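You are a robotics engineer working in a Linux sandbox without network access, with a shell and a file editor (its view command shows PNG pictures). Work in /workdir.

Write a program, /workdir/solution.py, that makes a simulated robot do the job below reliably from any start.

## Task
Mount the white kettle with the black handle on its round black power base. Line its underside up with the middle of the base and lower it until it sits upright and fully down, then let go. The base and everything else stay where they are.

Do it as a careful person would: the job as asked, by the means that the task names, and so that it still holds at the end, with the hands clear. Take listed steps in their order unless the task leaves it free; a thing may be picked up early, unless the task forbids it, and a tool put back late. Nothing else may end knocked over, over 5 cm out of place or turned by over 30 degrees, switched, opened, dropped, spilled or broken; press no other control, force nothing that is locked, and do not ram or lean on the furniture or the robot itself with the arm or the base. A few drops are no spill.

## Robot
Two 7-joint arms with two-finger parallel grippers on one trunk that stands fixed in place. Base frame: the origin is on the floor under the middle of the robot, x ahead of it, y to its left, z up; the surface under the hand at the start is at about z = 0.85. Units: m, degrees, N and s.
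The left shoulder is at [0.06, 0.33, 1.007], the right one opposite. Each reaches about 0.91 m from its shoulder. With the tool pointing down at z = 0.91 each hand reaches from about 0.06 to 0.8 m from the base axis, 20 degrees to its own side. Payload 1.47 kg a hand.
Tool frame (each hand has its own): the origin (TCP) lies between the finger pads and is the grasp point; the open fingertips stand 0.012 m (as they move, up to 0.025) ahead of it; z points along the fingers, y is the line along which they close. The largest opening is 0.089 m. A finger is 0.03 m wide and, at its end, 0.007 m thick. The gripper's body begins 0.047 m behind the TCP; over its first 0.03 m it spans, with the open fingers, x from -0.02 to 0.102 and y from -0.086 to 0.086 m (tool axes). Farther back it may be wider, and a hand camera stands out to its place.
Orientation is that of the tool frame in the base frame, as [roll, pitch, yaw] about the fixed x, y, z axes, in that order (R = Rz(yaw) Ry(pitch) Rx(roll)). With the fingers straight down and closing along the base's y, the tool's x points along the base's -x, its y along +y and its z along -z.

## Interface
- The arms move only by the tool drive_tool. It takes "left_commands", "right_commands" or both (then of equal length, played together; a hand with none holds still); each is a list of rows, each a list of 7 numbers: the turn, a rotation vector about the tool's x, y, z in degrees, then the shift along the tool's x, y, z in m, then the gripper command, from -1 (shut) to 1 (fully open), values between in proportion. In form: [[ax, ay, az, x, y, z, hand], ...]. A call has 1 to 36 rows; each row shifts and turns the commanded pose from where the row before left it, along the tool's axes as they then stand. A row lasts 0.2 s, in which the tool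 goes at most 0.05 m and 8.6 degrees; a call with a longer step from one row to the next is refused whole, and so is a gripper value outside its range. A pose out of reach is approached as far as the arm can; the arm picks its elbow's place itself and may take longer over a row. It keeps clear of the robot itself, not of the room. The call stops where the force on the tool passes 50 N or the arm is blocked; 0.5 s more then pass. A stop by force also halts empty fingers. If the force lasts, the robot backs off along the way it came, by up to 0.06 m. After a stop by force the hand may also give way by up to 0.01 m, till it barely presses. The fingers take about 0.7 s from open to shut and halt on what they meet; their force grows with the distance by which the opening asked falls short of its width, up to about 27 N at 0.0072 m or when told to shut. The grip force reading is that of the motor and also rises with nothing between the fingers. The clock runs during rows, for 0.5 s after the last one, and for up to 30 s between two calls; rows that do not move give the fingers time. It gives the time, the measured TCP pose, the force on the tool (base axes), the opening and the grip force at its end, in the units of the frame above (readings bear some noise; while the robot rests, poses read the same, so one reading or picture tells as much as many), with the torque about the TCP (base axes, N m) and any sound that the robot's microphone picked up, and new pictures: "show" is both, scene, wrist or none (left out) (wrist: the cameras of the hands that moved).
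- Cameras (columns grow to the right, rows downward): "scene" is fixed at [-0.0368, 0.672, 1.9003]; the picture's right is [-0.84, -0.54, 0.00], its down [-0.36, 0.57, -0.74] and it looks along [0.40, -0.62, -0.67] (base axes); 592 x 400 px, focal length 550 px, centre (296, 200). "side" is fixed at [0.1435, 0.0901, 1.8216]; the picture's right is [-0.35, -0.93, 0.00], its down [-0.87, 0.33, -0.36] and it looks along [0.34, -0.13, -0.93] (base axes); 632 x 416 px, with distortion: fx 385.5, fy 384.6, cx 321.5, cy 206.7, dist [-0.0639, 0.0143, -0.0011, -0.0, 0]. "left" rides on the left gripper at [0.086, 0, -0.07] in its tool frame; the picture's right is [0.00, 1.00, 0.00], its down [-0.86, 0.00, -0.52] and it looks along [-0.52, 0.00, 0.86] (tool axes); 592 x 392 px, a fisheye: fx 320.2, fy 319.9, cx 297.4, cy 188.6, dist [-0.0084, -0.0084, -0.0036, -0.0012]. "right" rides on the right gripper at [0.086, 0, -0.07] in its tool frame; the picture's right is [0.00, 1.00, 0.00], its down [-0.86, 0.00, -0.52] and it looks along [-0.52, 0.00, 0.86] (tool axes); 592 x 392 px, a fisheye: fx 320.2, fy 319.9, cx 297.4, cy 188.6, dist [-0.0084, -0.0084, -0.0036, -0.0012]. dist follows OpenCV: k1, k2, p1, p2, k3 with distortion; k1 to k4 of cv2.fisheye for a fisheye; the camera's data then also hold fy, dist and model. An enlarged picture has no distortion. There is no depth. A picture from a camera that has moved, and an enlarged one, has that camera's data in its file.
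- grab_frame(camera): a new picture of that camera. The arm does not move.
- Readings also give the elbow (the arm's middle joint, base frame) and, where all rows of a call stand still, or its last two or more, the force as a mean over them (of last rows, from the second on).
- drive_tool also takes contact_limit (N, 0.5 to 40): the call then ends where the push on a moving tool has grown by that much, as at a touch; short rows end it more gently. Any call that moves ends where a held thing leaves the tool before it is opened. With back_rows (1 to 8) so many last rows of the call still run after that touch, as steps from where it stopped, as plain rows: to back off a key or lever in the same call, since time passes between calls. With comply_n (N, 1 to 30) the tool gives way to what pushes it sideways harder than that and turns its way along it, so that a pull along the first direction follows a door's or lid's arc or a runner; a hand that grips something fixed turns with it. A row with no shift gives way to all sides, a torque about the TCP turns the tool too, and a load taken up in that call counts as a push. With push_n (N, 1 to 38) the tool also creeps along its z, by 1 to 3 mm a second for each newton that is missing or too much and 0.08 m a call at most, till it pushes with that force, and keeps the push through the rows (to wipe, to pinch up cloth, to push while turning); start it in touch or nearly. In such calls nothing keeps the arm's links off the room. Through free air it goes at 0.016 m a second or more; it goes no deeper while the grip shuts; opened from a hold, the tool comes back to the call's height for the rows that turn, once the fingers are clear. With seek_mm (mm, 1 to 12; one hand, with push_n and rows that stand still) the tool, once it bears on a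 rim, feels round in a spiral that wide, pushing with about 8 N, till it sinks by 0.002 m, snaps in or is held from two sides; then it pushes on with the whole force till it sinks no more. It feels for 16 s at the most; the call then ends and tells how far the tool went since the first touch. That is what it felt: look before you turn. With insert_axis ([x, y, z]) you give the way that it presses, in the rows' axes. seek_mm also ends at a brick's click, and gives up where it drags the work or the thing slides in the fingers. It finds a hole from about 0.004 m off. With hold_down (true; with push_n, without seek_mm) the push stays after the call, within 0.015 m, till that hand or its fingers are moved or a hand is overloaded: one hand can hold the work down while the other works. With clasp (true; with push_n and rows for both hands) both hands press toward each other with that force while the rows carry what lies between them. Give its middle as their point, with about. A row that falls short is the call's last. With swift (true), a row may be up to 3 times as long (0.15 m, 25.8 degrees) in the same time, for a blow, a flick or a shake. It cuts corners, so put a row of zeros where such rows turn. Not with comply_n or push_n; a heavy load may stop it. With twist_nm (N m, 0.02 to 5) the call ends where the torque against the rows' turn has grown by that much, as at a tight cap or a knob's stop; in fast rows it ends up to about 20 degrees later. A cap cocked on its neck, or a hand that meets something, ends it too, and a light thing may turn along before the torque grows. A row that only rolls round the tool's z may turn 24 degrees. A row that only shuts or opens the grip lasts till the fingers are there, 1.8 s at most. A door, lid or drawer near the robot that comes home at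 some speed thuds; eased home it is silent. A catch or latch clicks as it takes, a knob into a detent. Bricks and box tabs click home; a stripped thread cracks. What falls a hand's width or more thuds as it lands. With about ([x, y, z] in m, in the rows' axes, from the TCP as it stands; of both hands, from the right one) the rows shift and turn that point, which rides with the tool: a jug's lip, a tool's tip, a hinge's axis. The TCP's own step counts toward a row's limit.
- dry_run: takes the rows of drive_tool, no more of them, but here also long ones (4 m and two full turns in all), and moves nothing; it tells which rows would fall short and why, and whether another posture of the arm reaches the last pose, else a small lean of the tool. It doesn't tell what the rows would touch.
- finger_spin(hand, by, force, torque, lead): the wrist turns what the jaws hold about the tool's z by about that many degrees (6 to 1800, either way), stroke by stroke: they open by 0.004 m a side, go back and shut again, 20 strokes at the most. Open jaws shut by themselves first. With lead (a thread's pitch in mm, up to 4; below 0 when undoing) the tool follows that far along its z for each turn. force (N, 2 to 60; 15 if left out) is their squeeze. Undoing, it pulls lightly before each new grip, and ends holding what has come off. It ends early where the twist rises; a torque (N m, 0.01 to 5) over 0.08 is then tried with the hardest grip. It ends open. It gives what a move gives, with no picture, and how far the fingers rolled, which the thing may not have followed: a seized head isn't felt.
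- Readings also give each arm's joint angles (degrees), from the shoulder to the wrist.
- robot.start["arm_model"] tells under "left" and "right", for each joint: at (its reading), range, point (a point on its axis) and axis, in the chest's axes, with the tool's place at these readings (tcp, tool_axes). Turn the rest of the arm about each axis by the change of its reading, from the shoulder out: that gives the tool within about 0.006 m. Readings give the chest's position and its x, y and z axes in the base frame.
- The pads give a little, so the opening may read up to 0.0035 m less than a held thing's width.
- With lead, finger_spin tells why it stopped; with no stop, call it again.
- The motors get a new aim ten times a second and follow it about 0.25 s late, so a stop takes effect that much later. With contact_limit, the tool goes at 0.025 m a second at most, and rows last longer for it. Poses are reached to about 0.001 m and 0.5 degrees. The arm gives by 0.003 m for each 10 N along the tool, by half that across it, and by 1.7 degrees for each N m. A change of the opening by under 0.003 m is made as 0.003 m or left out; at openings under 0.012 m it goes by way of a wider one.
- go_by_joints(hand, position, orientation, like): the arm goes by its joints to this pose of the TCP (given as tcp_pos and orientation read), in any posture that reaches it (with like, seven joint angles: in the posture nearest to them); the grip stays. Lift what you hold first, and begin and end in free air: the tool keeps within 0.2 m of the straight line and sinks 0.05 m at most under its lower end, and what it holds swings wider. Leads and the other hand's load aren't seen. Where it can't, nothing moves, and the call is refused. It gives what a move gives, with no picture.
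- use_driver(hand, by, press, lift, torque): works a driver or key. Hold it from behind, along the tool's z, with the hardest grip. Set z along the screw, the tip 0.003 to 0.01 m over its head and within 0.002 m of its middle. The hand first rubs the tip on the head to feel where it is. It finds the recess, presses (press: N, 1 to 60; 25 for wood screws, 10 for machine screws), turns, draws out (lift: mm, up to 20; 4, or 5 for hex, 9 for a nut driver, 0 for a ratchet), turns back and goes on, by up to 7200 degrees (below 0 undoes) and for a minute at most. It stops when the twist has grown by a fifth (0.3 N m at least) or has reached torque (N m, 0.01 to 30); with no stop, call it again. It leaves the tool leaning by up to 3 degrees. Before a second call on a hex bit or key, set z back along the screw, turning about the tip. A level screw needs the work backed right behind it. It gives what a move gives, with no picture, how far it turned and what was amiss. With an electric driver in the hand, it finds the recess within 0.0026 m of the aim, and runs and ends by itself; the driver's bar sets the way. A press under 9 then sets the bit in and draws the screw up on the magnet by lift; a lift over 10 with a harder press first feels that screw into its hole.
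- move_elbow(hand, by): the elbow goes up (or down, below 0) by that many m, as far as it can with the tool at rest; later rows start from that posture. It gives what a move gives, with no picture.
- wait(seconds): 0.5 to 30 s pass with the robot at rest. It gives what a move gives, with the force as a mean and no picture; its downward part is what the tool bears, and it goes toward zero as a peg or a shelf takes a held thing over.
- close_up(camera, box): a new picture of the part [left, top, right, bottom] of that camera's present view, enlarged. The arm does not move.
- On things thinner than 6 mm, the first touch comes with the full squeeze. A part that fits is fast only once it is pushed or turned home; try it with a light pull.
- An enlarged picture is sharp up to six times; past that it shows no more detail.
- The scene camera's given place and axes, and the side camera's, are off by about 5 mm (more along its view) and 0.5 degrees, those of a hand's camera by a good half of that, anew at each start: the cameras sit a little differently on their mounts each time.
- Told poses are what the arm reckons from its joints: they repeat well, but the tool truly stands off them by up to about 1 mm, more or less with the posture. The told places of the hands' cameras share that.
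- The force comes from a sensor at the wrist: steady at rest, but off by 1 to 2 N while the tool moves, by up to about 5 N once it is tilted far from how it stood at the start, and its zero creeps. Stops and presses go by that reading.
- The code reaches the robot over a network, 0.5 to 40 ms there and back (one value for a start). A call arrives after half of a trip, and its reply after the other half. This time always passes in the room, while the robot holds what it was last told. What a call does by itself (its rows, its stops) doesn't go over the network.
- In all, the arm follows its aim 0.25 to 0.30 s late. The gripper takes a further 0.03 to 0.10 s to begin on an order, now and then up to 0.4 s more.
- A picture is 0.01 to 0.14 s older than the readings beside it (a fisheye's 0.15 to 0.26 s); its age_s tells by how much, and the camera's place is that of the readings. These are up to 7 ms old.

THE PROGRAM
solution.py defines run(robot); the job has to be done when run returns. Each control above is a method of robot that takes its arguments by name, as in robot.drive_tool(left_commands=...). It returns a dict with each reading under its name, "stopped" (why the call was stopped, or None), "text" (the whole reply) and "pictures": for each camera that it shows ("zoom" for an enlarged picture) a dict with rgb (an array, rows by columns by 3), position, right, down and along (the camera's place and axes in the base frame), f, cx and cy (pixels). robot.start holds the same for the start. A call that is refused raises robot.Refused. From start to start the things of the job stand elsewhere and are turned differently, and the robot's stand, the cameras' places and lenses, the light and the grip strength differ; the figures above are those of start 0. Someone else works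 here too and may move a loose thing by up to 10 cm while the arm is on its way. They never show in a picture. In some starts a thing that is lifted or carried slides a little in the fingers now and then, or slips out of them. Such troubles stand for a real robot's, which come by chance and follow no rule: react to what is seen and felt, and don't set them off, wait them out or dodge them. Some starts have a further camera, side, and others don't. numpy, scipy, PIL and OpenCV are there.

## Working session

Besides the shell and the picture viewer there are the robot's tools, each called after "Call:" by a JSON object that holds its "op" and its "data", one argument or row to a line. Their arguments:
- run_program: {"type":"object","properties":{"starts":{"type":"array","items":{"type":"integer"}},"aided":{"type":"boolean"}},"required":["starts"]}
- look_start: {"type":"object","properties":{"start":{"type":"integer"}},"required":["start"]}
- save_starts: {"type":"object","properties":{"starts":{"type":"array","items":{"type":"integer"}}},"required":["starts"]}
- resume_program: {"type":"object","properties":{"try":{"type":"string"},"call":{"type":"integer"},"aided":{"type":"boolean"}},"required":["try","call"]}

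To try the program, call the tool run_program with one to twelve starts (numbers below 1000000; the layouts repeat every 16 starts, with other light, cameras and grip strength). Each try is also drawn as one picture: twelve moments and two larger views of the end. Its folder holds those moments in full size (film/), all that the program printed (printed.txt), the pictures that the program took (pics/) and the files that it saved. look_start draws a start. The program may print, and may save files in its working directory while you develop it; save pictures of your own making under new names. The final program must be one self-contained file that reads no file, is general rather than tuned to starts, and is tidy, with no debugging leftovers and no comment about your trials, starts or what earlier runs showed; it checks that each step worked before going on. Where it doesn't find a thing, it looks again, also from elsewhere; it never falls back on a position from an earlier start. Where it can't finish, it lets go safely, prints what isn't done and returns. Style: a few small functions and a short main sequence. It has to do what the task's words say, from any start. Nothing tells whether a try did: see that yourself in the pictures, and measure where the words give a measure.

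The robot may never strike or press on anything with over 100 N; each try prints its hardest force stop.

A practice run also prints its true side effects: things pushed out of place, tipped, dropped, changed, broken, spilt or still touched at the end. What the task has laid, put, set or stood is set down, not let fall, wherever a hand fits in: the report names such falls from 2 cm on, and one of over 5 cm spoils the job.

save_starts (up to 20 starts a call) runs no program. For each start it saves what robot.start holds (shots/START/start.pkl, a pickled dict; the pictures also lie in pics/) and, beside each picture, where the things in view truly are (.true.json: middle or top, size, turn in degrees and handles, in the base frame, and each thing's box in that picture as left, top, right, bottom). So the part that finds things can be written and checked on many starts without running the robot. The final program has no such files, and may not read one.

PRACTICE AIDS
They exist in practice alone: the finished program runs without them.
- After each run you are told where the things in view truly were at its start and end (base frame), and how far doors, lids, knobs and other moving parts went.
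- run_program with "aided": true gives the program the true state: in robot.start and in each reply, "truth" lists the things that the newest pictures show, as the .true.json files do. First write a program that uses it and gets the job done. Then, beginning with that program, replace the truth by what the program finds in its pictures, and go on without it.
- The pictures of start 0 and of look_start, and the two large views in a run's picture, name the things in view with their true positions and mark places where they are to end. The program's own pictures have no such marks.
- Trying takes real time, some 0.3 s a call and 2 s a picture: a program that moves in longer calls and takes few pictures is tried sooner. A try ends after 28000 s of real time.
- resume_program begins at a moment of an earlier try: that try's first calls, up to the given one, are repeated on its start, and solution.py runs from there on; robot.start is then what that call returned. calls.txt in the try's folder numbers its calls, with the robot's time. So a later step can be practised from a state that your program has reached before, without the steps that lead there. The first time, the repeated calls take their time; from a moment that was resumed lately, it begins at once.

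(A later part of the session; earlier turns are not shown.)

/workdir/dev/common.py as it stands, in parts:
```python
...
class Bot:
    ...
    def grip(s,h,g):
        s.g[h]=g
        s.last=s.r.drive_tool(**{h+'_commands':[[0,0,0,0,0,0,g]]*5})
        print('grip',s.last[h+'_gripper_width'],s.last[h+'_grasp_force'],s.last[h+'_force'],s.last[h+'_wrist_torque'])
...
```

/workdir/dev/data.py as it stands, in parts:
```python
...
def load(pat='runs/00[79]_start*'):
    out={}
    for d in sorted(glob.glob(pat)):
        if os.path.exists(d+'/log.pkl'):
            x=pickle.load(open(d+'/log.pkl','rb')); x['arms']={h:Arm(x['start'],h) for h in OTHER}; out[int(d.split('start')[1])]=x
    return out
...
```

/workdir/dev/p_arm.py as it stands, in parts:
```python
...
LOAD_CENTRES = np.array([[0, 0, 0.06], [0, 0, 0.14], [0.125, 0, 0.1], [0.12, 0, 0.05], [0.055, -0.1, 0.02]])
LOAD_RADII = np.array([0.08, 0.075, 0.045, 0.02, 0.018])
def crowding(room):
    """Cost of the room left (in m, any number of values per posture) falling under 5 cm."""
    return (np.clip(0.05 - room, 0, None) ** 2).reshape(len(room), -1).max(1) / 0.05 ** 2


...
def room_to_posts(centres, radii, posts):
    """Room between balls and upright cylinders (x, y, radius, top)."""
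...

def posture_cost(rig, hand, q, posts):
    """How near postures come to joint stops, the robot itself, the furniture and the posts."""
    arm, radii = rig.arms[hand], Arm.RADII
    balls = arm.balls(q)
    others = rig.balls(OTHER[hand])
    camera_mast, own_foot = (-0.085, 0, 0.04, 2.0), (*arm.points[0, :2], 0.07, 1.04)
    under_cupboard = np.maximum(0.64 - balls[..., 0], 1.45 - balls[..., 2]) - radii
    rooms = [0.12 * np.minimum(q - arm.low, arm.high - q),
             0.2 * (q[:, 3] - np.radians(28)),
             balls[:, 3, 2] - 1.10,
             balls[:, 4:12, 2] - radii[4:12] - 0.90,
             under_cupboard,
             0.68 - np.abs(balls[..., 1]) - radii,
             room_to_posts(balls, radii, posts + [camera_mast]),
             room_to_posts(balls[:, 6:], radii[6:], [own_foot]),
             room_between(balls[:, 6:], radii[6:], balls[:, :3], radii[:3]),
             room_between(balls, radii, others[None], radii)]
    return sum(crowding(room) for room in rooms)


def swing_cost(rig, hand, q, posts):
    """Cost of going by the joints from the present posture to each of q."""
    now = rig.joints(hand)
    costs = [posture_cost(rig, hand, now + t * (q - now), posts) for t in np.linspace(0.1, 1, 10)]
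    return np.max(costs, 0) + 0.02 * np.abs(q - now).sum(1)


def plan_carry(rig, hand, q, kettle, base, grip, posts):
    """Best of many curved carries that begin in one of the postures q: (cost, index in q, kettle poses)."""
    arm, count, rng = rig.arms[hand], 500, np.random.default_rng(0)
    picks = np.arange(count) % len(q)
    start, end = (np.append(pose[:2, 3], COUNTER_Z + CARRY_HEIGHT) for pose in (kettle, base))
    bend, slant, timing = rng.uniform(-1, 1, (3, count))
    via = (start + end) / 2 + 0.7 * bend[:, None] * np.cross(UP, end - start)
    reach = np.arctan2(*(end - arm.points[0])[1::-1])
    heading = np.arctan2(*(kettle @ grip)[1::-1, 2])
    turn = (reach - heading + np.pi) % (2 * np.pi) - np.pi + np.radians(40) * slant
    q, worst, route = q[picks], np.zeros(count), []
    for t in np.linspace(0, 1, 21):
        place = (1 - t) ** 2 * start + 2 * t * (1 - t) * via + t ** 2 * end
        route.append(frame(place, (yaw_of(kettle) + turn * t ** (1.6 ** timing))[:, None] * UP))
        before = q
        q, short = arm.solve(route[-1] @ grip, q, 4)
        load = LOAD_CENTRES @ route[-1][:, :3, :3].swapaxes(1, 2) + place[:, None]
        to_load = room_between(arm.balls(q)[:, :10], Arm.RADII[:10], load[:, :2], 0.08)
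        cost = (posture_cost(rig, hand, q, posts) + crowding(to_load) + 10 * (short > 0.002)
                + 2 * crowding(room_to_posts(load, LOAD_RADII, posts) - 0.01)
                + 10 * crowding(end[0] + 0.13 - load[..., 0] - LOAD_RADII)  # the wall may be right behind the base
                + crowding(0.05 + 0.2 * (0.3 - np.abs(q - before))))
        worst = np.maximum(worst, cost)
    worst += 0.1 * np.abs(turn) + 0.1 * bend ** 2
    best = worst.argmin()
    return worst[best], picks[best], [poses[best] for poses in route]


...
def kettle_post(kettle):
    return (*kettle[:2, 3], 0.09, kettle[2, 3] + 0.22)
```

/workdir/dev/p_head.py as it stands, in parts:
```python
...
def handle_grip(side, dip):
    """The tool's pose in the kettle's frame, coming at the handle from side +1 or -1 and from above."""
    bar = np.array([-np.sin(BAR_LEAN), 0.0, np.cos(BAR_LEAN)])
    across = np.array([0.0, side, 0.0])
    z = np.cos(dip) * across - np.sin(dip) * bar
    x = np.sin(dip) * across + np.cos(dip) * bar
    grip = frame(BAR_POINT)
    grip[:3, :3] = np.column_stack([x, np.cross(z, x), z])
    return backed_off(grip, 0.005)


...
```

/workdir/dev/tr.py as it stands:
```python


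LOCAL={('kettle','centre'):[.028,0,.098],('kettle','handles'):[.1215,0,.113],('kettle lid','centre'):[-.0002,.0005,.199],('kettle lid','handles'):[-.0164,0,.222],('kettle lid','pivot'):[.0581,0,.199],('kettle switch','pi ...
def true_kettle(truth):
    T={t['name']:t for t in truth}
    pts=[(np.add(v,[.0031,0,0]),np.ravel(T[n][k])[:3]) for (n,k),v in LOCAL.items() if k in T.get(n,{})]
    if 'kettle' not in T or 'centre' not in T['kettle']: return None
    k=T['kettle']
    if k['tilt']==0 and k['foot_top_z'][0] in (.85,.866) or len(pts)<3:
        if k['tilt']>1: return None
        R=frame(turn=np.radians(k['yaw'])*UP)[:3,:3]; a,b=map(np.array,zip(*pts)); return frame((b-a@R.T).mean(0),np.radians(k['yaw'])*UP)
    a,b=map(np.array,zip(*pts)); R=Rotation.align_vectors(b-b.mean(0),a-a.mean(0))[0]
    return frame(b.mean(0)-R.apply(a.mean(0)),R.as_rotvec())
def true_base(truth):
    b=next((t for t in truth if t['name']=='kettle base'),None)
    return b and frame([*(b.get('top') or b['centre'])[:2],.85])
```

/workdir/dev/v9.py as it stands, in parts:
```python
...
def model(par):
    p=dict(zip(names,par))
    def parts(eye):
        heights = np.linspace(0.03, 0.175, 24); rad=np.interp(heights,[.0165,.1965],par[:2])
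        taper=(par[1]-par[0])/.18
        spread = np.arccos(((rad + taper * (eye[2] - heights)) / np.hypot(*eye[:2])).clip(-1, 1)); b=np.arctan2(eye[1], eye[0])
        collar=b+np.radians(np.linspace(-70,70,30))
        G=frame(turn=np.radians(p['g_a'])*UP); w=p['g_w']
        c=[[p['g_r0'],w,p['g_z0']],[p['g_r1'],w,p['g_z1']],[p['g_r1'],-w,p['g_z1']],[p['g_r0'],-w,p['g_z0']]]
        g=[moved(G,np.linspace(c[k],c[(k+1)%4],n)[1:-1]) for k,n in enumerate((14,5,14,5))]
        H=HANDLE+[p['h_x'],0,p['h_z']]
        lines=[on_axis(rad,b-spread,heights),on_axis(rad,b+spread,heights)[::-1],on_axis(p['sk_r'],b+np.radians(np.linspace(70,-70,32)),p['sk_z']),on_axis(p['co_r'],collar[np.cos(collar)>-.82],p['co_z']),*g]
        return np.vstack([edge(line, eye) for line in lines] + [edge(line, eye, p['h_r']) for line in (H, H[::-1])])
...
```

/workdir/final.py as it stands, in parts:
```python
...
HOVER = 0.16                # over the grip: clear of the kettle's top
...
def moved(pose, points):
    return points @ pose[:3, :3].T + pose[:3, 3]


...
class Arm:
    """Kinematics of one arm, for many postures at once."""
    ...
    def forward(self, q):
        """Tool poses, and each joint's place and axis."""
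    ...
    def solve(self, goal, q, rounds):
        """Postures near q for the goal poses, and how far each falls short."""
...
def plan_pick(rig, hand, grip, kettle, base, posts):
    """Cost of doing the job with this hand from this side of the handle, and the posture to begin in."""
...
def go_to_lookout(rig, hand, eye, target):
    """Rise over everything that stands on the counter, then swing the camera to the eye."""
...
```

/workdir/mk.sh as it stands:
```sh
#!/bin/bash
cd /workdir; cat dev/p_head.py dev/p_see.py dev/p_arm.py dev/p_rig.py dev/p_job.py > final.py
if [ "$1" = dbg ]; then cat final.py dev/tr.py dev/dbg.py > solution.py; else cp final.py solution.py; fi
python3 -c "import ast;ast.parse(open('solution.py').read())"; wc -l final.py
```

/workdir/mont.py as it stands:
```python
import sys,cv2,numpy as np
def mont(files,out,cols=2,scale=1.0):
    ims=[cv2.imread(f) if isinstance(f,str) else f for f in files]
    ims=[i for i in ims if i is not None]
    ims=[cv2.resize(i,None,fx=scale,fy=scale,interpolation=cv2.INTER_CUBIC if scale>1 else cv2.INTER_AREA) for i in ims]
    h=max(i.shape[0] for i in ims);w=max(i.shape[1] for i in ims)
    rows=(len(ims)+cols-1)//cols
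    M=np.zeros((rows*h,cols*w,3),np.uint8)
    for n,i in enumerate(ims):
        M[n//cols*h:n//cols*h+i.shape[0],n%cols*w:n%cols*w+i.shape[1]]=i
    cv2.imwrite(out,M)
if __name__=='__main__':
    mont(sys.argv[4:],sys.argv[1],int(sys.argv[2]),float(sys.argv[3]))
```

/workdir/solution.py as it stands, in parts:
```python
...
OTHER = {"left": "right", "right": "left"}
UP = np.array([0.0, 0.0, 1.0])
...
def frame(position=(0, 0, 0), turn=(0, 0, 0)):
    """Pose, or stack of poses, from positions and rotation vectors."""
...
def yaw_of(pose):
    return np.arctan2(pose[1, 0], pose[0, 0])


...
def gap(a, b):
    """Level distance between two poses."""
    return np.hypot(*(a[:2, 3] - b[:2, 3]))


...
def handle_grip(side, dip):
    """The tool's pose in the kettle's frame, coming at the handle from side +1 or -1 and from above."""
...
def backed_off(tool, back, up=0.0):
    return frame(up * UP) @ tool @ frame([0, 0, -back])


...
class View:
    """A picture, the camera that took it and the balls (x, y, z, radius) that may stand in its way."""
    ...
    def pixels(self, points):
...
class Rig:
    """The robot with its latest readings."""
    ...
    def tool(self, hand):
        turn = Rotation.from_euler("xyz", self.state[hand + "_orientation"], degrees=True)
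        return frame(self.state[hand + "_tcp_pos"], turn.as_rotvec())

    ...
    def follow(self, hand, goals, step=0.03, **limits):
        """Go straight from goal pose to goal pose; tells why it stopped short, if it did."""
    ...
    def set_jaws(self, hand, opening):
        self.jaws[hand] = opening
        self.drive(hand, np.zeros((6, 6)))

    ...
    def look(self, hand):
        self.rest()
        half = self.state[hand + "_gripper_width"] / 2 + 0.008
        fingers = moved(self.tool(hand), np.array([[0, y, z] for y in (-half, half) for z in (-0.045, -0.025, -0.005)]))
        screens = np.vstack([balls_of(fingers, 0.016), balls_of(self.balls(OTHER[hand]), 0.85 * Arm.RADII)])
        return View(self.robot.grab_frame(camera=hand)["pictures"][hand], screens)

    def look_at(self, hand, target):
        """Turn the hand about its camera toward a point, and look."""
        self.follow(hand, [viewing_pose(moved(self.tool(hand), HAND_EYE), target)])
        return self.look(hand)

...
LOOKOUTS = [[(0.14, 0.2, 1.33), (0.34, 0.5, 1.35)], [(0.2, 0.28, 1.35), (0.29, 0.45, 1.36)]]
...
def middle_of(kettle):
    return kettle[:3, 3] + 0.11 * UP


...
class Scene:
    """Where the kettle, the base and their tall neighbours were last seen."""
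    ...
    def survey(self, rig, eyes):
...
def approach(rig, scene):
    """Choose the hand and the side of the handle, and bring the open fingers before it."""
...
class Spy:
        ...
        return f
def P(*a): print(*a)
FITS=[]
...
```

```bash
cd /workdir && cat > dev/exp.py <<'E'

def run(robot):
    global SPY
    SPY=Spy(robot); rig=Rig(SPY); scene=Scene(); scene.survey(rig,LOOKOUTS[0])
    hold=approach(rig,scene); hand=hold.hand; side=np.sign(hold.grip[1,2])
    def rep(tag):
        rig.look(OTHER[hand]); K=SPY.K; G=np.linalg.inv(K)@rig.tool(hand); F=K[:3,:3].T@(np.array(rig.state[hand+'_force'])-F0)
        P(tag,'w',round(rig.state[hand+'_gripper_width']*1000),'inK',(G[:3,3]*1000).round(),'F',F,'K',(K[:3,3]*1000).round(),round(np.degrees(yaw_of(K))))
    rig.look_at(OTHER[hand],middle_of(scene.kettle)); F0=np.array(rig.state[hand+'_force'])
    for dip,dz,back in ((40,0,0),(40,.012,0),(30,0,0),(20,0,0),(40,0,.007)):
        g=frame(dz*UP)@backed_off(handle_grip(side,np.radians(dip)),back)
        rig.set_jaws(hand,-.2)
        rig.follow(hand,[backed_off(SPY.K@g,.07)],.01); rig.follow(hand,[SPY.K@g],.005,contact_limit=5); rep(f'dip {dip} dz {dz} back {back}')
        for o in (-.05,.1,.25,.4,.6):
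            K=SPY.K; rig.set_jaws(hand,o); rep('   ')
            if gap(K,SPY.K)>.0015: break
        rig.set_jaws(hand,-.2); rig.follow(hand,[backed_off(SPY.K@g,.07)],.01)
E
./mk.sh dbg; cat dev/exp.py >> solution.py
```

```text
787 final.py
```

Call:
{"op": "run_program", "data": {
  "starts": [20],
  "aided": true
}}

```text
start 20: the program ran to its end; ended at 181 s after 138 calls; force stops 0; side effects: none; picture: runs/019_start20/film.png
truly, at the start (base frame, m): kettle middle [0.325, 0.141, 0.948], turned -171.0 degrees; kettle base top [0.833, 0.059, 0.867], turned 48.0 degrees; kettle lid middle [0.353, 0.145, 1.049], turned to -0.0 degrees (shut 0.0, open 82.0); kettle switch middle [0.286, 0.233, 0.872], turned to -0.0 degrees (shut 0.0, open 14.0); measuring jug middle [0.548, -0.115, 0.922], turned -90.0 degrees; rice bowl middle [0.565, 0.365, 0.884], turned -90.0 degrees; saucer middle [0.615, 0.217, 0.86], turned -90.0 degrees; kitchen scale tare button middle [0.725, 0.271, 0.869], slid to -0.0 (shut 0.0, open 0.002); electric pot heat dial middle [0.643, -0.28, 0.902], turned to 210.0 degrees (shut 210.0, open 0.0); teaspoon middle [0.535, 0.605, 0.857], turned -68.0 degrees
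truly, at the end (base frame, m): kettle middle [0.326, 0.141, 0.948], turned -171.0 degrees; kettle base top [0.833, 0.059, 0.867], turned 48.0 degrees; kettle lid middle [0.354, 0.145, 1.049], turned to -0.0 degrees (shut 0.0, open 82.0); kettle switch middle [0.286, 0.232, 0.872], turned to 0.0 degrees (shut 0.0, open 14.0); measuring jug middle [0.548, -0.115, 0.922], turned -90.0 degrees; saucer middle [0.615, 0.217, 0.86], turned -90.0 degrees
truly, parts that move: kettle lid turns from 0 (shut) to 82 (open) degrees: -0 at the start, -0 to -0 on the way, -0 at the end; kettle switch turns from 0 (shut) to 14 (open) degrees: -0 at the start, -0 to -0 on the way, 0 at the end; kitchen scale tare button slides from 0 (shut) to 2 (open) mm: -0 at the start, -0 to -0 on the way, -0 at the end; electric pot heat dial turns from 210 (shut) to 0 (open) degrees: 210 at the start, 210 to 210 on the way, 210 at the end
survey e[4 2 0] 0.5 -0 [3, 5] [[55, -10], [57, 37], [77, -28]] K-B [-477   87    0] tilt 0.0 yaw -171
approach right side -1.0 dip 40 cost 0.36 e[-2  0  0] 0.5 -0 84
dip 40 dz 0 back 0 w 35 inK [125.   3. 108.] F [-0.  -0.1  0. ] K [356. 146. 850.] -171
    w 42 inK [125.   3. 108.] F [ 0.1 -0.  -0.1] K [356. 146. 850.] -171
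    w 49 inK [125.   3. 108.] F [ 0.2 -0.2  0. ] K [356. 146. 850.] -171
    w 55 inK [125.   3. 108.] F [ 1.6  0.3 -0.4] K [356. 146. 850.] -171
    w 62 inK [125.   3. 108.] F [0.9 0.2 0.3] K [356. 146. 850.] -171
    w 71 inK [126.   3. 108.] F [ 0.4 -0.1 -0.2] K [356. 146. 850.] -171
dip 40 dz 0.012 back 0 w 36 inK [125.   4. 120.] F [0.1 0.1 0.3] K [356. 146. 850.] -171
    w 42 inK [125.   4. 120.] F [0.  0.  0.2] K [356. 146. 850.] -171
    w 49 inK [125.   4. 120.] F [0.  0.2 0.4] K [356. 146. 850.] -171
    w 56 inK [125.   4. 120.] F [ 0.1 -0.   0.1] K [356. 146. 850.] -171
    w 62 inK [125.   4. 120.] F [0.  0.  0.1] K [356. 146. 850.] -171
    w 71 inK [125.   4. 120.] F [-0.3 -0.1  0.2] K [356. 146. 850.] -171
dip 30 dz 0 back 0 w 36 inK [124.   4. 107.] F [ 0.1 -0.2  0. ] K [356. 146. 850.] -171
    w 42 inK [124.   4. 107.] F [ 0.2 -0.2  0.1] K [356. 146. 850.] -171
    w 49 inK [124.   4. 107.] F [ 0.1 -0.1  0. ] K [356. 146. 850.] -171
    w 56 inK [124.   4. 107.] F [ 0.1 -0.2  0. ] K [356. 146. 850.] -171
    w 62 inK [124.   4. 107.] F [-0.  -0.2  0.1] K [356. 146. 850.] -171
    w 71 inK [124.   4. 107.] F [ 0.1 -0.2  0.1] K [356. 146. 850.] -171
dip 20 dz 0 back 0 w 36 inK [126.   5. 106.] F [0.1 0.1 0. ] K [356. 146. 850.] -171
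    w 42 inK [126.   5. 106.] F [ 0.1 -0.1 -0.1] K [356. 146. 850.] -171
    w 49 inK [126.   5. 106.] F [ 0.1  0.2 -0.1] K [356. 146. 850.] -171
    w 56 inK [126.   5. 106.] F [ 0.1 -0.   0. ] K [356. 146. 850.] -171
    w 62 inK [126.   5. 106.] F [ 0.2 -0.   0. ] K [356. 146. 850.] -171
    w 71 inK [126.   5. 106.] F [ 0.2 -0.1 -0.1] K [356. 146. 850.] -171
dip 40 dz 0 back 0.007 w 36 inK [126.   9. 112.] F [-0.1  0.1  0.3] K [356. 146. 850.] -171
    w 42 inK [126.   9. 112.] F [0.1 0.4 0.3] K [356. 146. 850.] -171
    w 49 inK [126.   9. 112.] F [0.1 0.4 0.2] K [356. 146. 850.] -171
    w 56 inK [126.   9. 112.] F [0.1 0.3 0.1] K [356. 146. 850.] -171
    w 62 inK [126.   9. 112.] F [0.  0.2 0.3] K [356. 146. 850.] -171
    w 71 inK [126.   9. 112.] F [0.1 0.3 0. ] K [356. 146. 850.] -171
```

```bash
cd /workdir && cat > dev/exp.py <<'E'

def run(robot):
    global SPY
    SPY=Spy(robot); r=SPY.wait(seconds=.5); P(r['right_force'],r['right_wrist_torque'],r['right_gripper_width'])
    for c in ('left','right','scene','side'):
        try: p=SPY.grab_frame(camera=c)['pictures'][c]
        except Exception as e: continue
        if c=='right': continue
        v=View(p,None); m=v.pixels(np.array(r['right_tcp_pos'])); h=p['f']*.11/np.linalg.norm(v.eye-r['right_tcp_pos'])
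        SPY.close_up(camera=c,box=np.clip([m-h,m+h],0,v.light.shape[::-1]).astype(int).ravel().tolist())
E
./mk.sh dbg; cat dev/exp.py >> solution.py
```

```text
787 final.py
```

Call:
{"op": "resume_program", "data": {
  "try": "018_start20",
  "call": 156,
  "aided": true
}}

```text
start 20: the program ran to its end; ended at 206 s after 8 calls; force stops 0; side effects: kettle is still touched; picture: runs/020_start20/film.png
truly, at the start (base frame, m): kettle middle [0.325, 0.141, 0.948], turned -171.0 degrees; kettle base top [0.833, 0.059, 0.867], turned 48.0 degrees; kettle lid middle [0.353, 0.145, 1.049], turned to -0.0 degrees (shut 0.0, open 82.0); kettle switch middle [0.286, 0.233, 0.872], turned to -0.0 degrees (shut 0.0, open 14.0); measuring jug middle [0.548, -0.115, 0.922], turned -90.0 degrees; rice bowl middle [0.565, 0.365, 0.884], turned -90.0 degrees; saucer middle [0.615, 0.217, 0.86], turned -90.0 degrees; kitchen scale tare button middle [0.725, 0.271, 0.869], slid to -0.0 (shut 0.0, open 0.002); electric pot heat dial middle [0.643, -0.28, 0.902], turned to 210.0 degrees (shut 210.0, open 0.0); teaspoon middle [0.535, 0.605, 0.857], turned -68.0 degrees
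truly, at the end (base frame, m): kettle middle [0.812, 0.075, 0.964], turned 142.0 degrees; kettle lid middle [0.834, 0.057, 1.065], turned to -0.0 degrees (shut 0.0, open 82.0); kettle switch middle [0.853, 0.165, 0.888], turned to 0.0 degrees (shut 0.0, open 14.0); kettle base cord middle [0.857, 0.135, 0.883]; kettle base middle [0.833, 0.059, 0.861], turned 49.0 degrees; kitchen scale tare button middle [0.725, 0.271, 0.869], slid to -0.0 (shut 0.0, open 0.002); saucer middle [0.615, 0.217, 0.86], turned -90.0 degrees; kettle base plug middle [0.938, 0.14, 0.965], turned -90.0 degrees; kitchen scale middle [0.815, 0.32, 0.859], turned -94.0 degrees; electric pot plug middle [0.938, -0.08, 0.965], turned -90.0 degrees; rice bowl middle [0.565, 0.365, 0.884], turned -90.0 degrees; measuring jug middle [0.548, -0.115, 0.922], turned -90.0 degrees; electric pot cord middle [0.897, -0.117, 0.872]; funnel middle [1.025, 0.2, 1.112], turned -90.0 degrees; tea tin middle [1.025, 0.37, 1.106], turned -90.0 degrees; ramekin middle [0.698, 0.525, 0.901], turned -90.0 degrees
truly, parts that move: kettle lid turns from 0 (shut) to 82 (open) degrees: -0 at the start, -0 to -0 on the way, -0 at the end; kettle switch turns from 0 (shut) to 14 (open) degrees: -0 at the start, -0 to -0 on the way, 0 at the end; kitchen scale tare button slides from 0 (shut) to 2 (open) mm: -0 at the start, -0 to -0 on the way, -0 at the end; electric pot heat dial turns from 210 (shut) to 0 (open) degrees: 210 at the start, 210 to 210 on the way, 210 at the end
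[-3.0, 1.7, -0.2] [-0.05, -0.05, -0.14] 0.0455
```

```bash
cd /workdir && ls runs/020_start20/pics | tail -16; python3 mont.py v/a.png 2 1 $(ls runs/020_start20/pics/*zoom.png | tail -3) $(ls runs/020_start20/pics/*right.png | tail -1)
```

```text
184_left.json
184_left.png
185_zoom.json
185_zoom.png
186_right.json
186_right.png
187_scene.json
187_scene.png
188_zoom.json
188_zoom.png
189_side.json
189_side.png
190_zoom.json
190_zoom.png
```

View /workdir/v/a.png

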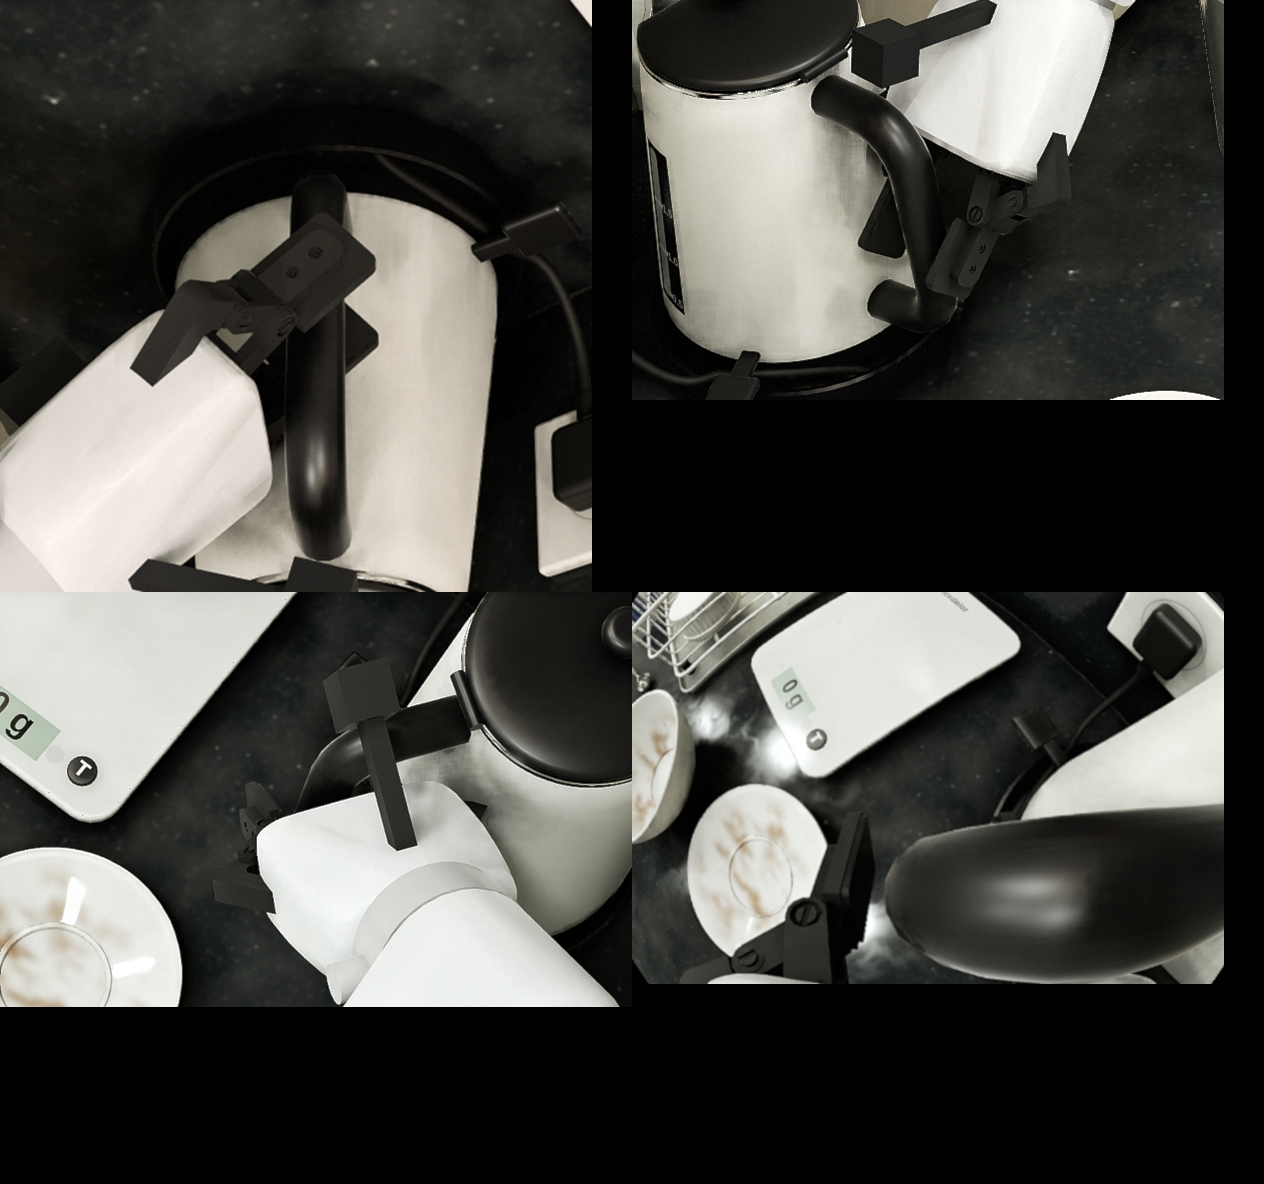

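```bash
cd /workdir && ls shots | tr '\n' ' '; echo; cat dev/t9.py; cat dev/data.py
```

```text
0 1 10 11 12 13 14 15 2 3 4 5 6 8 9 
import sys,os
os.environ['OMP_NUM_THREADS']='1'; os.environ['OPENBLAS_NUM_THREADS']='1'
exec(open('dev/t5.py').read().split("if __name__")[0])
rng=np.random.default_rng(int(sys.argv[1])); st=pickle.load(open('shots/1/start.pkl','rb'))
for n in range(int(sys.argv[2])):
    o=rng.choice([-.05,0,.05],2); kp=rng.uniform([.28,-.03],[.44,.17])+o; bp=rng.uniform([.72,-.05],[.87,.11])+o; th=rng.uniform(-180,180)
    k=frame([*kp,.85],np.radians(th)*UP); b=frame([*bp,.85])
    posts=[(.548+o[0],-.165+o[1],.075,.995),(.565+o[0],.315+o[1],.075,.918),(.773+o[0],-.33+o[1],.15,1.08)]
    rig=Rig(st)
    for h in OTHER: rig.travel(h,viewing_pose([.14,.2*OUTWARD[h],1.33],[.7,.1*OUTWARD[h],.85]),posts)
    home=dict(rig.q); out=[]
    for h in OTHER:
        ob=OTHER[h]; rig.q=dict(home); r=rig.travel(ob,viewing_pose([.33,.50*OUTWARD[ob],1.36],[.55,0,.9]),posts)
        if n==0: print(r)
        for side in (-1,1):
          for dip in (20,30,45):
            out.append(plan_pick(rig,h,handle_grip(side,np.radians(dip)),k,b,posts)[0])
    out=np.array(out).reshape(2,2,3)
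    print('%5d'%th,kp,bp,'best per dip',out.min((0,1)),'L-,L+,R-,R+',out.min(2).ravel(),flush=True)
import pickle,glob,os
exec(open('dev/p_head.py').read()); exec(open('dev/p_arm.py').read()); exec(open('dev/tr.py').read())
np.set_printoptions(suppress=True,linewidth=200,precision=3)
def load(pat='runs/00[79]_start*'):
    out={}
    for d in sorted(glob.glob(pat)):
        if os.path.exists(d+'/log.pkl'):
            x=pickle.load(open(d+'/log.pkl','rb')); x['arms']={h:Arm(x['start'],h) for h in OTHER}; out[int(d.split('start')[1])]=x
    return out
def tk(l):
    return true_kettle(l['truth']) if any(t['name']=='kettle' for t in l['truth']) else None
def arm_balls(x,l):
    return {h:x['arms'][h].balls(np.radians(l['state'][h+'_joint angles'])[None])[0] for h in OTHER}
def view_of(x,l):
    b=arm_balls(x,l); o=OTHER.get(l['cam'])
    return View(l['pic'],np.vstack([np.column_stack([b[o],0.85*Arm.RADII]),fingers(l,l['cam'])]))
def draw(v,pose,outline,col=(0,255,0),im=None,sc=1):
    if im is None: im=np.ascontiguousarray((255*(v.picture['rgb'][...,::-1]/255.)**0.6).astype(np.uint8)); im=cv2.resize(im,None,fx=sc,fy=sc)
    e=outline(moved(np.linalg.inv(pose),v.eye)); e=e[~screened(moved(pose,e[:,:3]),v.eye,v.screens)]; a=v.pixels(moved(pose,e[:,:3])); b=v.pixels(moved(pose,e[:,:3]+.003*e[:,3:]))
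    for p,q in zip((a+.5)*sc-.5,(b+.5)*sc-.5):
        cv2.line(im,tuple((p*16).astype(int)),tuple((q*16).astype(int)),col,1,cv2.LINE_AA,4); cv2.circle(im,tuple((p*16).astype(int)),16,(0,0,255),-1,cv2.LINE_AA,4)
    return im
def err(P,K):
    return np.r_[(P-K)[:3,3]*1000,np.degrees(turn_of(P@np.linalg.inv(K)))]
def tool_of(l,h):
    return frame(l['state'][h+'_tcp_pos'],Rotation.from_euler('xyz',l['state'][h+'_orientation'],degrees=True).as_rotvec())
def fingers(l,h):
    w=l['state'][h+'_gripper_width']/2+.008
    return balls_of(moved(tool_of(l,h),np.array([[0,s*w,z] for s in(-1,1) for z in(-.045,-.025,-.005)])),.016)
```

```bash
cd /workdir && cat > dev/pl.py <<'E'
import sys,os,pickle,json,glob,time
os.environ['OMP_NUM_THREADS']='1'; os.environ['OPENBLAS_NUM_THREADS']='1'
exec(open('final.py').read()); exec(open('dev/tr.py').read())
np.set_printoptions(suppress=True,linewidth=200,precision=2)
class Fake(Rig):
    def __init__(s,st):
        s.arms={h:Arm(st,h) for h in OTHER}; s.q={h:np.radians(st[h+'_joint angles']) for h in OTHER}
    def joints(s,h): return s.q[h]
    def tool(s,h): return s.arms[h].forward(s.q[h][None])[0][0]
    def follow(s,h,goals,*a,**k): s.q[h]=s.arms[h].solve(goals[-1][None],s.q[h][None],30)[0][0]
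    def swing(s,h,q): s.q[h]=q; return True
def layout(n):
    st=pickle.load(open(f'shots/{n}/start.pkl','rb')); T={}
    for f in glob.glob(f'shots/{n}/**/*.true.json',recursive=True):
        j=json.load(open(f)); j=j if isinstance(j,list) else j.get('things',j)
        for t in j: T.setdefault(t['name'],t)
    T=list(T.values()); K=true_kettle(T); B=true_base(T); jug=next(t for t in T if t['name']=='measuring jug')['centre']; o=np.array(jug[:2])-[.548,-.165]
    return st,K,B,o
def posts_at(o): return [(.548+o[0],-.153+o[1],.08,.995),(.565+o[0],.315+o[1],.075,.918),(.775+o[0],-.33+o[1],.15,1.08)]
def setup(st):
    rig=Fake(st)
    for eye in LOOKOUTS[0]:
        for h in OTHER: go_to_lookout(rig,h,eye,(0.53,0,0.88))
    return rig
if __name__=='__main__':
  for n in map(int,sys.argv[1:]):
    st,K,B,o=layout(n); rig=setup(st); t=time.time()
    out=np.array([plan_pick(rig,h,handle_grip(s,np.radians(d)),K,B,posts_at(o))[0] for h in OTHER for s in(-1,1) for d in(20,30,40)]).reshape(4,3)
    print(n,K[:2,3],round(np.degrees(yaw_of(K))),B[:2,3],o,'L-,L+,R-,R+',*out,round(time.time()-t,1),flush=True)
E
python3 dev/pl.py 0 1 2 3 4 5 6 8 > /tmp/a & python3 dev/pl.py 9 10 11 12 13 14 15 > /tmp/b; wait; cat /tmp/a /tmp/b
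```

```text
0 [ 0.33 -0.05] 58 [0.81 0.05] [ 0.   -0.05] L-,L+,R-,R+ [2.79 1.53 1.92] [inf inf inf] [0.92 0.38 0.39] [2.15 2.42 0.57] 5.5
1 [0.3  0.08] -94 [0.74 0.03] [0. 0.] L-,L+,R-,R+ [inf inf inf] [3.43 2.01 1.07] [2.57 1.1  0.44] [3.37 1.81 1.05] 5.2
2 [0.42 0.13] -88 [0.74 0.03] [0. 0.] L-,L+,R-,R+ [inf inf inf] [1.51 1.04 0.89] [inf inf inf] [1.52 1.21 0.89] 4.0
3 [0.33 0.02] -101 [ 0.81 -0.02] [ 0.   -0.05] L-,L+,R-,R+ [inf inf inf] [1.57 0.91 0.6 ] [3.   1.06 0.45] [1.65 0.98 0.76] 5.4
4 [0.36 0.15] -171 [0.83 0.06] [0.   0.05] L-,L+,R-,R+ [2.14 2.04 2.41] [ 3.77  1.38 11.37] [0.62 0.69 0.33] [inf inf inf] 5.6
5 [0.3  0.14] 7 [0.74 0.08] [0.   0.05] L-,L+,R-,R+ [2.84 2.62 1.8 ] [3.46 1.37 0.98] [inf inf inf] [3.38 1.16 0.74] 5.7
6 [0.31 0.07] 83 [ 0.69 -0.04] [-0.05  0.  ] L-,L+,R-,R+ [19.97  8.83  4.55] [6.25 6.1  4.91] [3.43 0.83 0.24] [inf inf inf] 5.4
8 [0.24 0.08] 5 [0.77 0.05] [-0.05  0.05] L-,L+,R-,R+ [2.82 2.43 1.83] [3.63 1.37 0.75] [inf inf inf] [4.37 3.27 2.84] 5.4
9 [0.33 0.13] 77 [0.85 0.14] [0.   0.05] L-,L+,R-,R+ [23.45  5.21 10.94] [  inf 12.69  0.96] [10.08  3.74  1.5 ] [inf inf inf] 5.0
10 [0.31 0.07] 60 [0.82 0.01] [ 0.   -0.05] L-,L+,R-,R+ [11.5   4.3  12.95] [inf inf inf] [5.68 1.49 0.37] [1.7  2.43 2.39] 5.2
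11 [0.39 0.16] -54 [0.9  0.08] [0.05 0.05] L-,L+,R-,R+ [9.24 3.98 1.16] [1.47 0.9  0.8 ] [inf inf inf] [ 1.94  1.66 11.2 ] 5.7
12 [0.32 0.15] -84 [0.81 0.02] [-0.05  0.  ] L-,L+,R-,R+ [3.4  2.85 2.54] [1.49 0.91 0.93] [inf inf inf] [1.35 1.19 0.75] 5.6
13 [0.25 0.11] 35 [0.69 0.08] [-0.05  0.05] L-,L+,R-,R+ [3.68 1.83 2.87] [3.55 1.28 0.96] [inf inf inf] [3.88 1.06 0.78] 5.8
14 [0.3  0.01] -18 [ 0.86 -0.  ] [0. 0.] L-,L+,R-,R+ [9.6  6.99 2.82] [inf inf inf] [inf inf inf] [2.6  2.24 2.56] 4.0
15 [0.42 0.08] 0 [0.84 0.04] [0.05 0.  ] L-,L+,R-,R+ [4.01 4.8  2.5 ] [inf inf inf] [inf inf inf] [4.47 2.79 0.59] 3.8
```

```bash
cd /workdir && cat > dev/pl2.py <<'E'
exec(open('dev/pl.py').read().split("if __name__")[0])
src=open('dev/p_arm.py').read()
exec(src[src.index('def posture_cost'):src.index('def swing_cost')].replace('def posture_cost','def parts').replace('return sum(crowding(room) for room in rooms)','return rooms'))
NAMES='stops elbow_bend elbow_z counter cupboard side posts foot self other'.split()
def why(rig,h,q,posts):
    r=parts(rig,h,q[None],posts)
    return ' '.join(f'{n}{np.unravel_index(x[0].argmin(),x[0].shape) if x[0].ndim else ""}={x[0].min()*1000:.0f}'.replace('np.int64','').replace('(','').replace(')','').replace(' ','') for n,x in zip(NAMES,r) if x[0].min()<.03)
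def explain(rig,h,s,d,K,B,posts):
    g=handle_grip(s,np.radians(d)); c,q=plan_pick(rig,h,g,K,B,posts); arm=rig.arms[h]; print('==',h,s,d,round(c,2),np.degrees(q).round())
    print('  swing',swing_cost(rig,h,q[None],posts+[kettle_post(K)]))
    for back,up in ((.07,HOVER),(.07,HOVER/2),(.07,0),(0,0)):
        q=arm.solve(backed_off(K@g,back,up),q[None],10)[0][0]; print('  ',back,up,why(rig,h,q,posts))
    c,_,route=plan_carry(rig,h,q[None],K,B,g,posts); print('  carry',round(c,2))
    for i,p in enumerate(route):
        q=arm.solve(p@g,q[None],10)[0][0]
        if i%4==0: print('    ',p[:2,3],round(np.degrees(yaw_of(p))),why(rig,h,q,posts),'load',(room_to_posts(moved(p,LOAD_CENTRES)[None],LOAD_RADII,posts).min()*1000).round(),'wall',((B[0,3]+.13-moved(p,LOAD_CENTRES)[:,0]-LOAD_RADII).min()*1000).round())
if __name__=='__main__':
    st,K,B,o=layout(int(sys.argv[1])); rig=setup(st)
    for a in sys.argv[2:]:
        explain(rig,{'L':'left','R':'right'}[a[0]],{'-':-1,'+':1}[a[1]],int(a[2:]),K,B,posts_at(o))
E
python3 dev/pl2.py 14 L-40 R+30 R+40; python3 dev/pl2.py 9 L+40 R-40; python3 dev/pl2.py 2 L+40
```

```text
== left -1 40 2.82 [  -3.   -7.   17.  105.   52.   86. -101.]
  swing [0.18]
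   0.07 0.16 
   0.07 0.08 
   0.07 0 
   0 0 
  carry 2.52
     [0.3  0.01] -18  load 57.0 wall 525.0
     [0.41 0.06] 6  load 38.0 wall 406.0
     [0.53 0.08] 31  load 72.0 wall 310.0
     [0.64 0.07] 55  load 85.0 wall 220.0
     [0.75 0.05] 80  load 124.0 wall 114.0
     [ 0.86 -0.  ] 105 elbow_z=9 load 108.0 wall 30.0
== right 1 30 2.24 [ -29.  -15.   27.  122. -109.  -69.   77.]
  swing [0.2]
   0.07 0.16 
   0.07 0.08 
   0.07 0 
   0 0 posts11,0=30
  carry 2.02
     [0.3  0.01] -18  load 57.0 wall 525.0
     [0.41 0.09] -25 posts11,0=17 load 65.0 wall 416.0
     [0.53 0.12] -38 posts10,0=26 load 45.0 wall 318.0
     [0.64 0.12] -56 posts8,0=20 load 58.0 wall 236.0
     [0.75 0.08] -79 posts8,0=26 load 90.0 wall 159.0
     [ 0.86 -0.  ] -104 posts11,2=19 load 18.0 wall 50.0
== right 1 40 2.56 [-10. -40.  21. 133.  62.  68. -81.]
  swing [0.18]
   0.07 0.16 
   0.07 0.08 
   0.07 0 
   0 0 
  carry 2.19
     [0.3  0.01] -18  load 57.0 wall 525.0
     [0.41 0.09] -32 posts11,0=26 load 55.0 wall 424.0
     [0.53 0.13] -46  load 40.0 wall 330.0
     [0.64 0.12] -61  load 54.0 wall 243.0
     [0.75 0.08] -75  load 96.0 wall 159.0
     [ 0.86 -0.  ] -89 posts11,2=0 load 25.0 wall 50.0
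== left 1 40 0.96 [ 48.  42. -69.  49.  14. 154. 149.]
  swing [0.54]
   0.07 0.16 
   0.07 0.08 
   0.07 0 
   0 0 
  carry 0.38
     [0.33 0.13] 77  load 133.0 wall 517.0
     [0.43 0.15] 17  load 78.0 wall 378.0
     [0.54 0.16] -20  load 54.0 wall 278.0
     [0.64 0.16] -52  load 63.0 wall 214.0
     [0.74 0.16] -80  load 118.0 wall 153.0
     [0.85 0.14] -106  load 106.0 wall 50.0
== right -1 40 1.5 [ 87.  38.  -3.  46. -49.  98.  92.]
  swing [0.76]
   0.07 0.16 posts3,3=25 other9,3=18
   0.07 0.08 other9,3=21
   0.07 0 other9,2=4
   0 0 other9,0=27
  carry 0.58
     [0.33 0.13] 77  load 133.0 wall 517.0
     [0.43 0.1 ] 91  load 77.0 wall 425.0
     [0.54 0.09] 107  load 38.0 wall 341.0
     [0.64 0.1 ] 123  load 60.0 wall 255.0
     [0.74 0.11] 140  load 93.0 wall 152.0
     [0.85 0.14] 157 elbow_z=18 load 138.0 wall 50.0
== left 1 40 0.89 [ -1. -45.  46. 129.  -4.  47.  51.]
  swing [0.13]
   0.07 0.16 
   0.07 0.08 
   0.07 0 
   0 0 
  carry 0.76
     [0.42 0.13] -88  load 80.0 wall 371.0
     [0.49 0.14] -87  load 40.0 wall 298.0
     [0.56 0.13] -87  load 34.0 wall 229.0
     [0.62 0.11] -86 posts11,0=22 load 37.0 wall 165.0
     [0.68 0.08] -85 posts11,0=19 load 55.0 wall 106.0
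     [0.74 0.03] -85 elbow_z=21 load 40.0 wall 50.0
```

```bash
cd /workdir && python3 - <<'E'
s=open('dev/p_arm.py').read()
s=s.replace("rig.arms[hand], 500, np","rig.arms[hand], 1000, np").replace("np.radians(40) * slant","np.radians(65) * slant")
open('dev/p_arm.py','w').write(s)
s=open('dev/p_head.py').read()
s=s.replace("return backed_off(grip, 0.005)","return backed_off(grip, 0.008)")
open('dev/p_head.py','w').write(s)
s=open('dev/pl.py').read()
s=s.replace("(20,30,40)","(30,38,45)")
open('dev/pl.py','w').write(s)
E
./mk.sh dbg; python3 dev/pl.py 0 1 2 3 4 5 6 8 > /tmp/a & python3 dev/pl.py 9 10 11 12 13 14 15 > /tmp/b; wait; cat /tmp/a /tmp/b;  python3 dev/pl2.py 14 L-40 R+40
```

```text
787 final.py
0 [ 0.33 -0.05] 58 [0.81 0.05] [ 0.   -0.05] L-,L+,R-,R+ [0.52 0.69 0.47] [inf inf inf] [0.4  0.4  0.35] [2.15 0.88 0.61] 7.9
1 [0.3  0.08] -94 [0.74 0.03] [0. 0.] L-,L+,R-,R+ [inf inf  2.] [1.57 1.06 0.29] [0.61 0.45 0.39] [2.02 1.09 0.72] 9.5
2 [0.42 0.13] -88 [0.74 0.03] [0. 0.] L-,L+,R-,R+ [inf inf inf] [0.94 0.57 0.57] [inf inf inf] [0.89 0.87 0.75] 6.4
3 [0.33 0.02] -101 [ 0.81 -0.02] [ 0.   -0.05] L-,L+,R-,R+ [inf inf inf] [0.99 0.53 0.35] [1.05 0.45 0.39] [0.87 0.58 0.59] 8.9
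4 [0.36 0.15] -171 [0.83 0.06] [0.   0.05] L-,L+,R-,R+ [0.29 0.54 0.57] [ 1.34  8.29 11.3 ] [0.53 0.25 0.23] [inf inf inf] 7.7
5 [0.3  0.14] 7 [0.74 0.08] [0.   0.05] L-,L+,R-,R+ [0.93 0.44 0.79] [0.98 0.63 0.75] [inf inf inf] [1.01 0.76 0.77] 8.5
6 [0.31 0.07] 83 [ 0.69 -0.04] [-0.05  0.  ] L-,L+,R-,R+ [8.02 1.92 0.63] [2.34 2.07 2.34] [0.84 0.26 0.29] [inf inf inf] 9.6
8 [0.24 0.08] 5 [0.77 0.05] [-0.05  0.05] L-,L+,R-,R+ [0.86 0.86 0.46] [1.69 0.78 0.94] [inf inf inf] [3.16 1.8  1.12] 9.6
9 [0.33 0.13] 77 [0.85 0.14] [0.   0.05] L-,L+,R-,R+ [ 5.36  3.59 10.34] [13.45  1.46  0.94] [3.76 2.15 4.12] [inf inf inf] 8.0
10 [0.31 0.07] 60 [0.82 0.01] [ 0.   -0.05] L-,L+,R-,R+ [ 2.51  1.72 10.37] [inf inf inf] [1.54 0.43 0.61] [2.33  inf  inf] 6.7
11 [0.39 0.16] -54 [0.9  0.08] [0.05 0.05] L-,L+,R-,R+ [3.29 0.74 1.02] [0.82 0.73 0.93] [inf inf inf] [ 1.56 10.77 10.79] 9.4
12 [0.32 0.15] -84 [0.81 0.02] [-0.05  0.  ] L-,L+,R-,R+ [2.84 1.73 0.94] [0.92 0.65 0.54] [inf inf inf] [0.87 0.76 0.8 ] 8.7
13 [0.25 0.11] 35 [0.69 0.08] [-0.05  0.05] L-,L+,R-,R+ [0.52 0.49 3.66] [1.24 0.84 0.66] [inf inf inf] [1.07 1.29 0.75] 7.6
14 [0.3  0.01] -18 [ 0.86 -0.  ] [0. 0.] L-,L+,R-,R+ [6.29 2.9  0.78] [inf inf inf] [inf inf inf] [2.31 2.08 1.21] 5.7
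15 [0.42 0.08] 0 [0.84 0.04] [0.05 0.  ] L-,L+,R-,R+ [4.82 1.38 0.45] [inf inf inf] [inf inf inf] [2.68 0.81 0.55] 6.7
== left -1 40 1.83 [  -1.   -7.   16.  105.   52.   86. -101.]
  swing [0.17]
   0.07 0.16 
   0.07 0.08 
   0.07 0 
   0 0 
  carry 1.41
     [0.3  0.01] -18  load 57.0 wall 525.0
     [0.41 0.03] 23  load 25.0 wall 416.0
     [0.52 0.04] 49  load 34.0 wall 334.0
     [0.64 0.04] 73  load 49.0 wall 223.0
     [0.75 0.02] 94  load 106.0 wall 127.0
     [ 0.86 -0.  ] 113 elbow_z=2 load 108.0 wall 42.0
== right 1 40 2.36 [ -3. -39.  16. 133.  58.  65. -79.]
  swing [0.18]
   0.07 0.16 
   0.07 0.08 
   0.07 0 
   0 0 
  carry 2.13
     [0.3  0.01] -18  load 57.0 wall 525.0
     [0.41 0.07] -31 posts11,0=13 load 35.0 wall 423.0
     [0.53 0.1 ] -45 posts11,0=12 load 49.0 wall 329.0
     [0.64 0.09] -59  load 52.0 wall 241.0
     [0.75 0.06] -73  load 75.0 wall 158.0
     [ 0.86 -0.  ] -87 posts7,2=-2 load 27.0 wall 50.0
```

```bash
cd /workdir && cat > dev/exp.py <<'E'

def run(robot):
    global SPY
    SPY=Spy(robot); rig=Rig(SPY); scene=Scene()
    try: scene.survey(rig,LOOKOUTS[int(robot.start['right_joint angles'][0]*10)%2])
    finally: pickle.dump([f for f in FITS if not f['kettle']],open('fits.pkl','wb'))
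E
./mk.sh dbg; cat dev/exp.py >> solution.py; sed -i 's/^def P(\*a): print(\*a)/def P(*a): print(*a)/' solution.py; python3 - <<'E'
exec(open('/workdir/dev/data.py').read())
D=load()
for n,x in D.items():
    print(n,[(l['cam'],l.get('tag'),l['pic']['rgb'].shape[:2]) for l in x['log']][:14] if n in(16,20) else len(x['log']))
E
```

```text
787 final.py
5 28
9 40
16 [('left', 'B', (392, 592)), ('right', 'B', (392, 592)), ('left', 'Bbase', (592, 592)), ('right', 'Bbase', (592, 592)), ('left', 'A', (392, 592)), ('right', 'A', (392, 592)), ('left', 'Abase', (592, 592)), ('left', 'Akettle', (592, 592)), ('right', 'Abase', (592, 592)), ('right', 'Akettle', (592, 592)), ('right', 'hover', (392, 592)), ('left', 'hover', (592, 592)), ('right', 'pre', (392, 592)), ('left', 'pre', (592, 592))]
17 28
18 28
19 28
20 [('left', 'B', (392, 592)), ('right', 'B', (392, 592)), ('left', 'Bbase', (592, 592)), ('right', 'Bbase', (592, 592)), ('left', 'A', (392, 592)), ('right', 'A', (392, 592)), ('left', 'Abase', (592, 592)), ('left', 'Akettle', (592, 592)), ('right', 'Abase', (592, 592)), ('right', 'Akettle', (592, 592)), ('left', 'hover', (392, 592)), ('right', 'hover', (592, 592)), ('left', 'pre', (392, 592)), ('right', 'pre', (592, 592))]
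22 28
24 28
25 28
26 28
27 28
28 28
30 28
```

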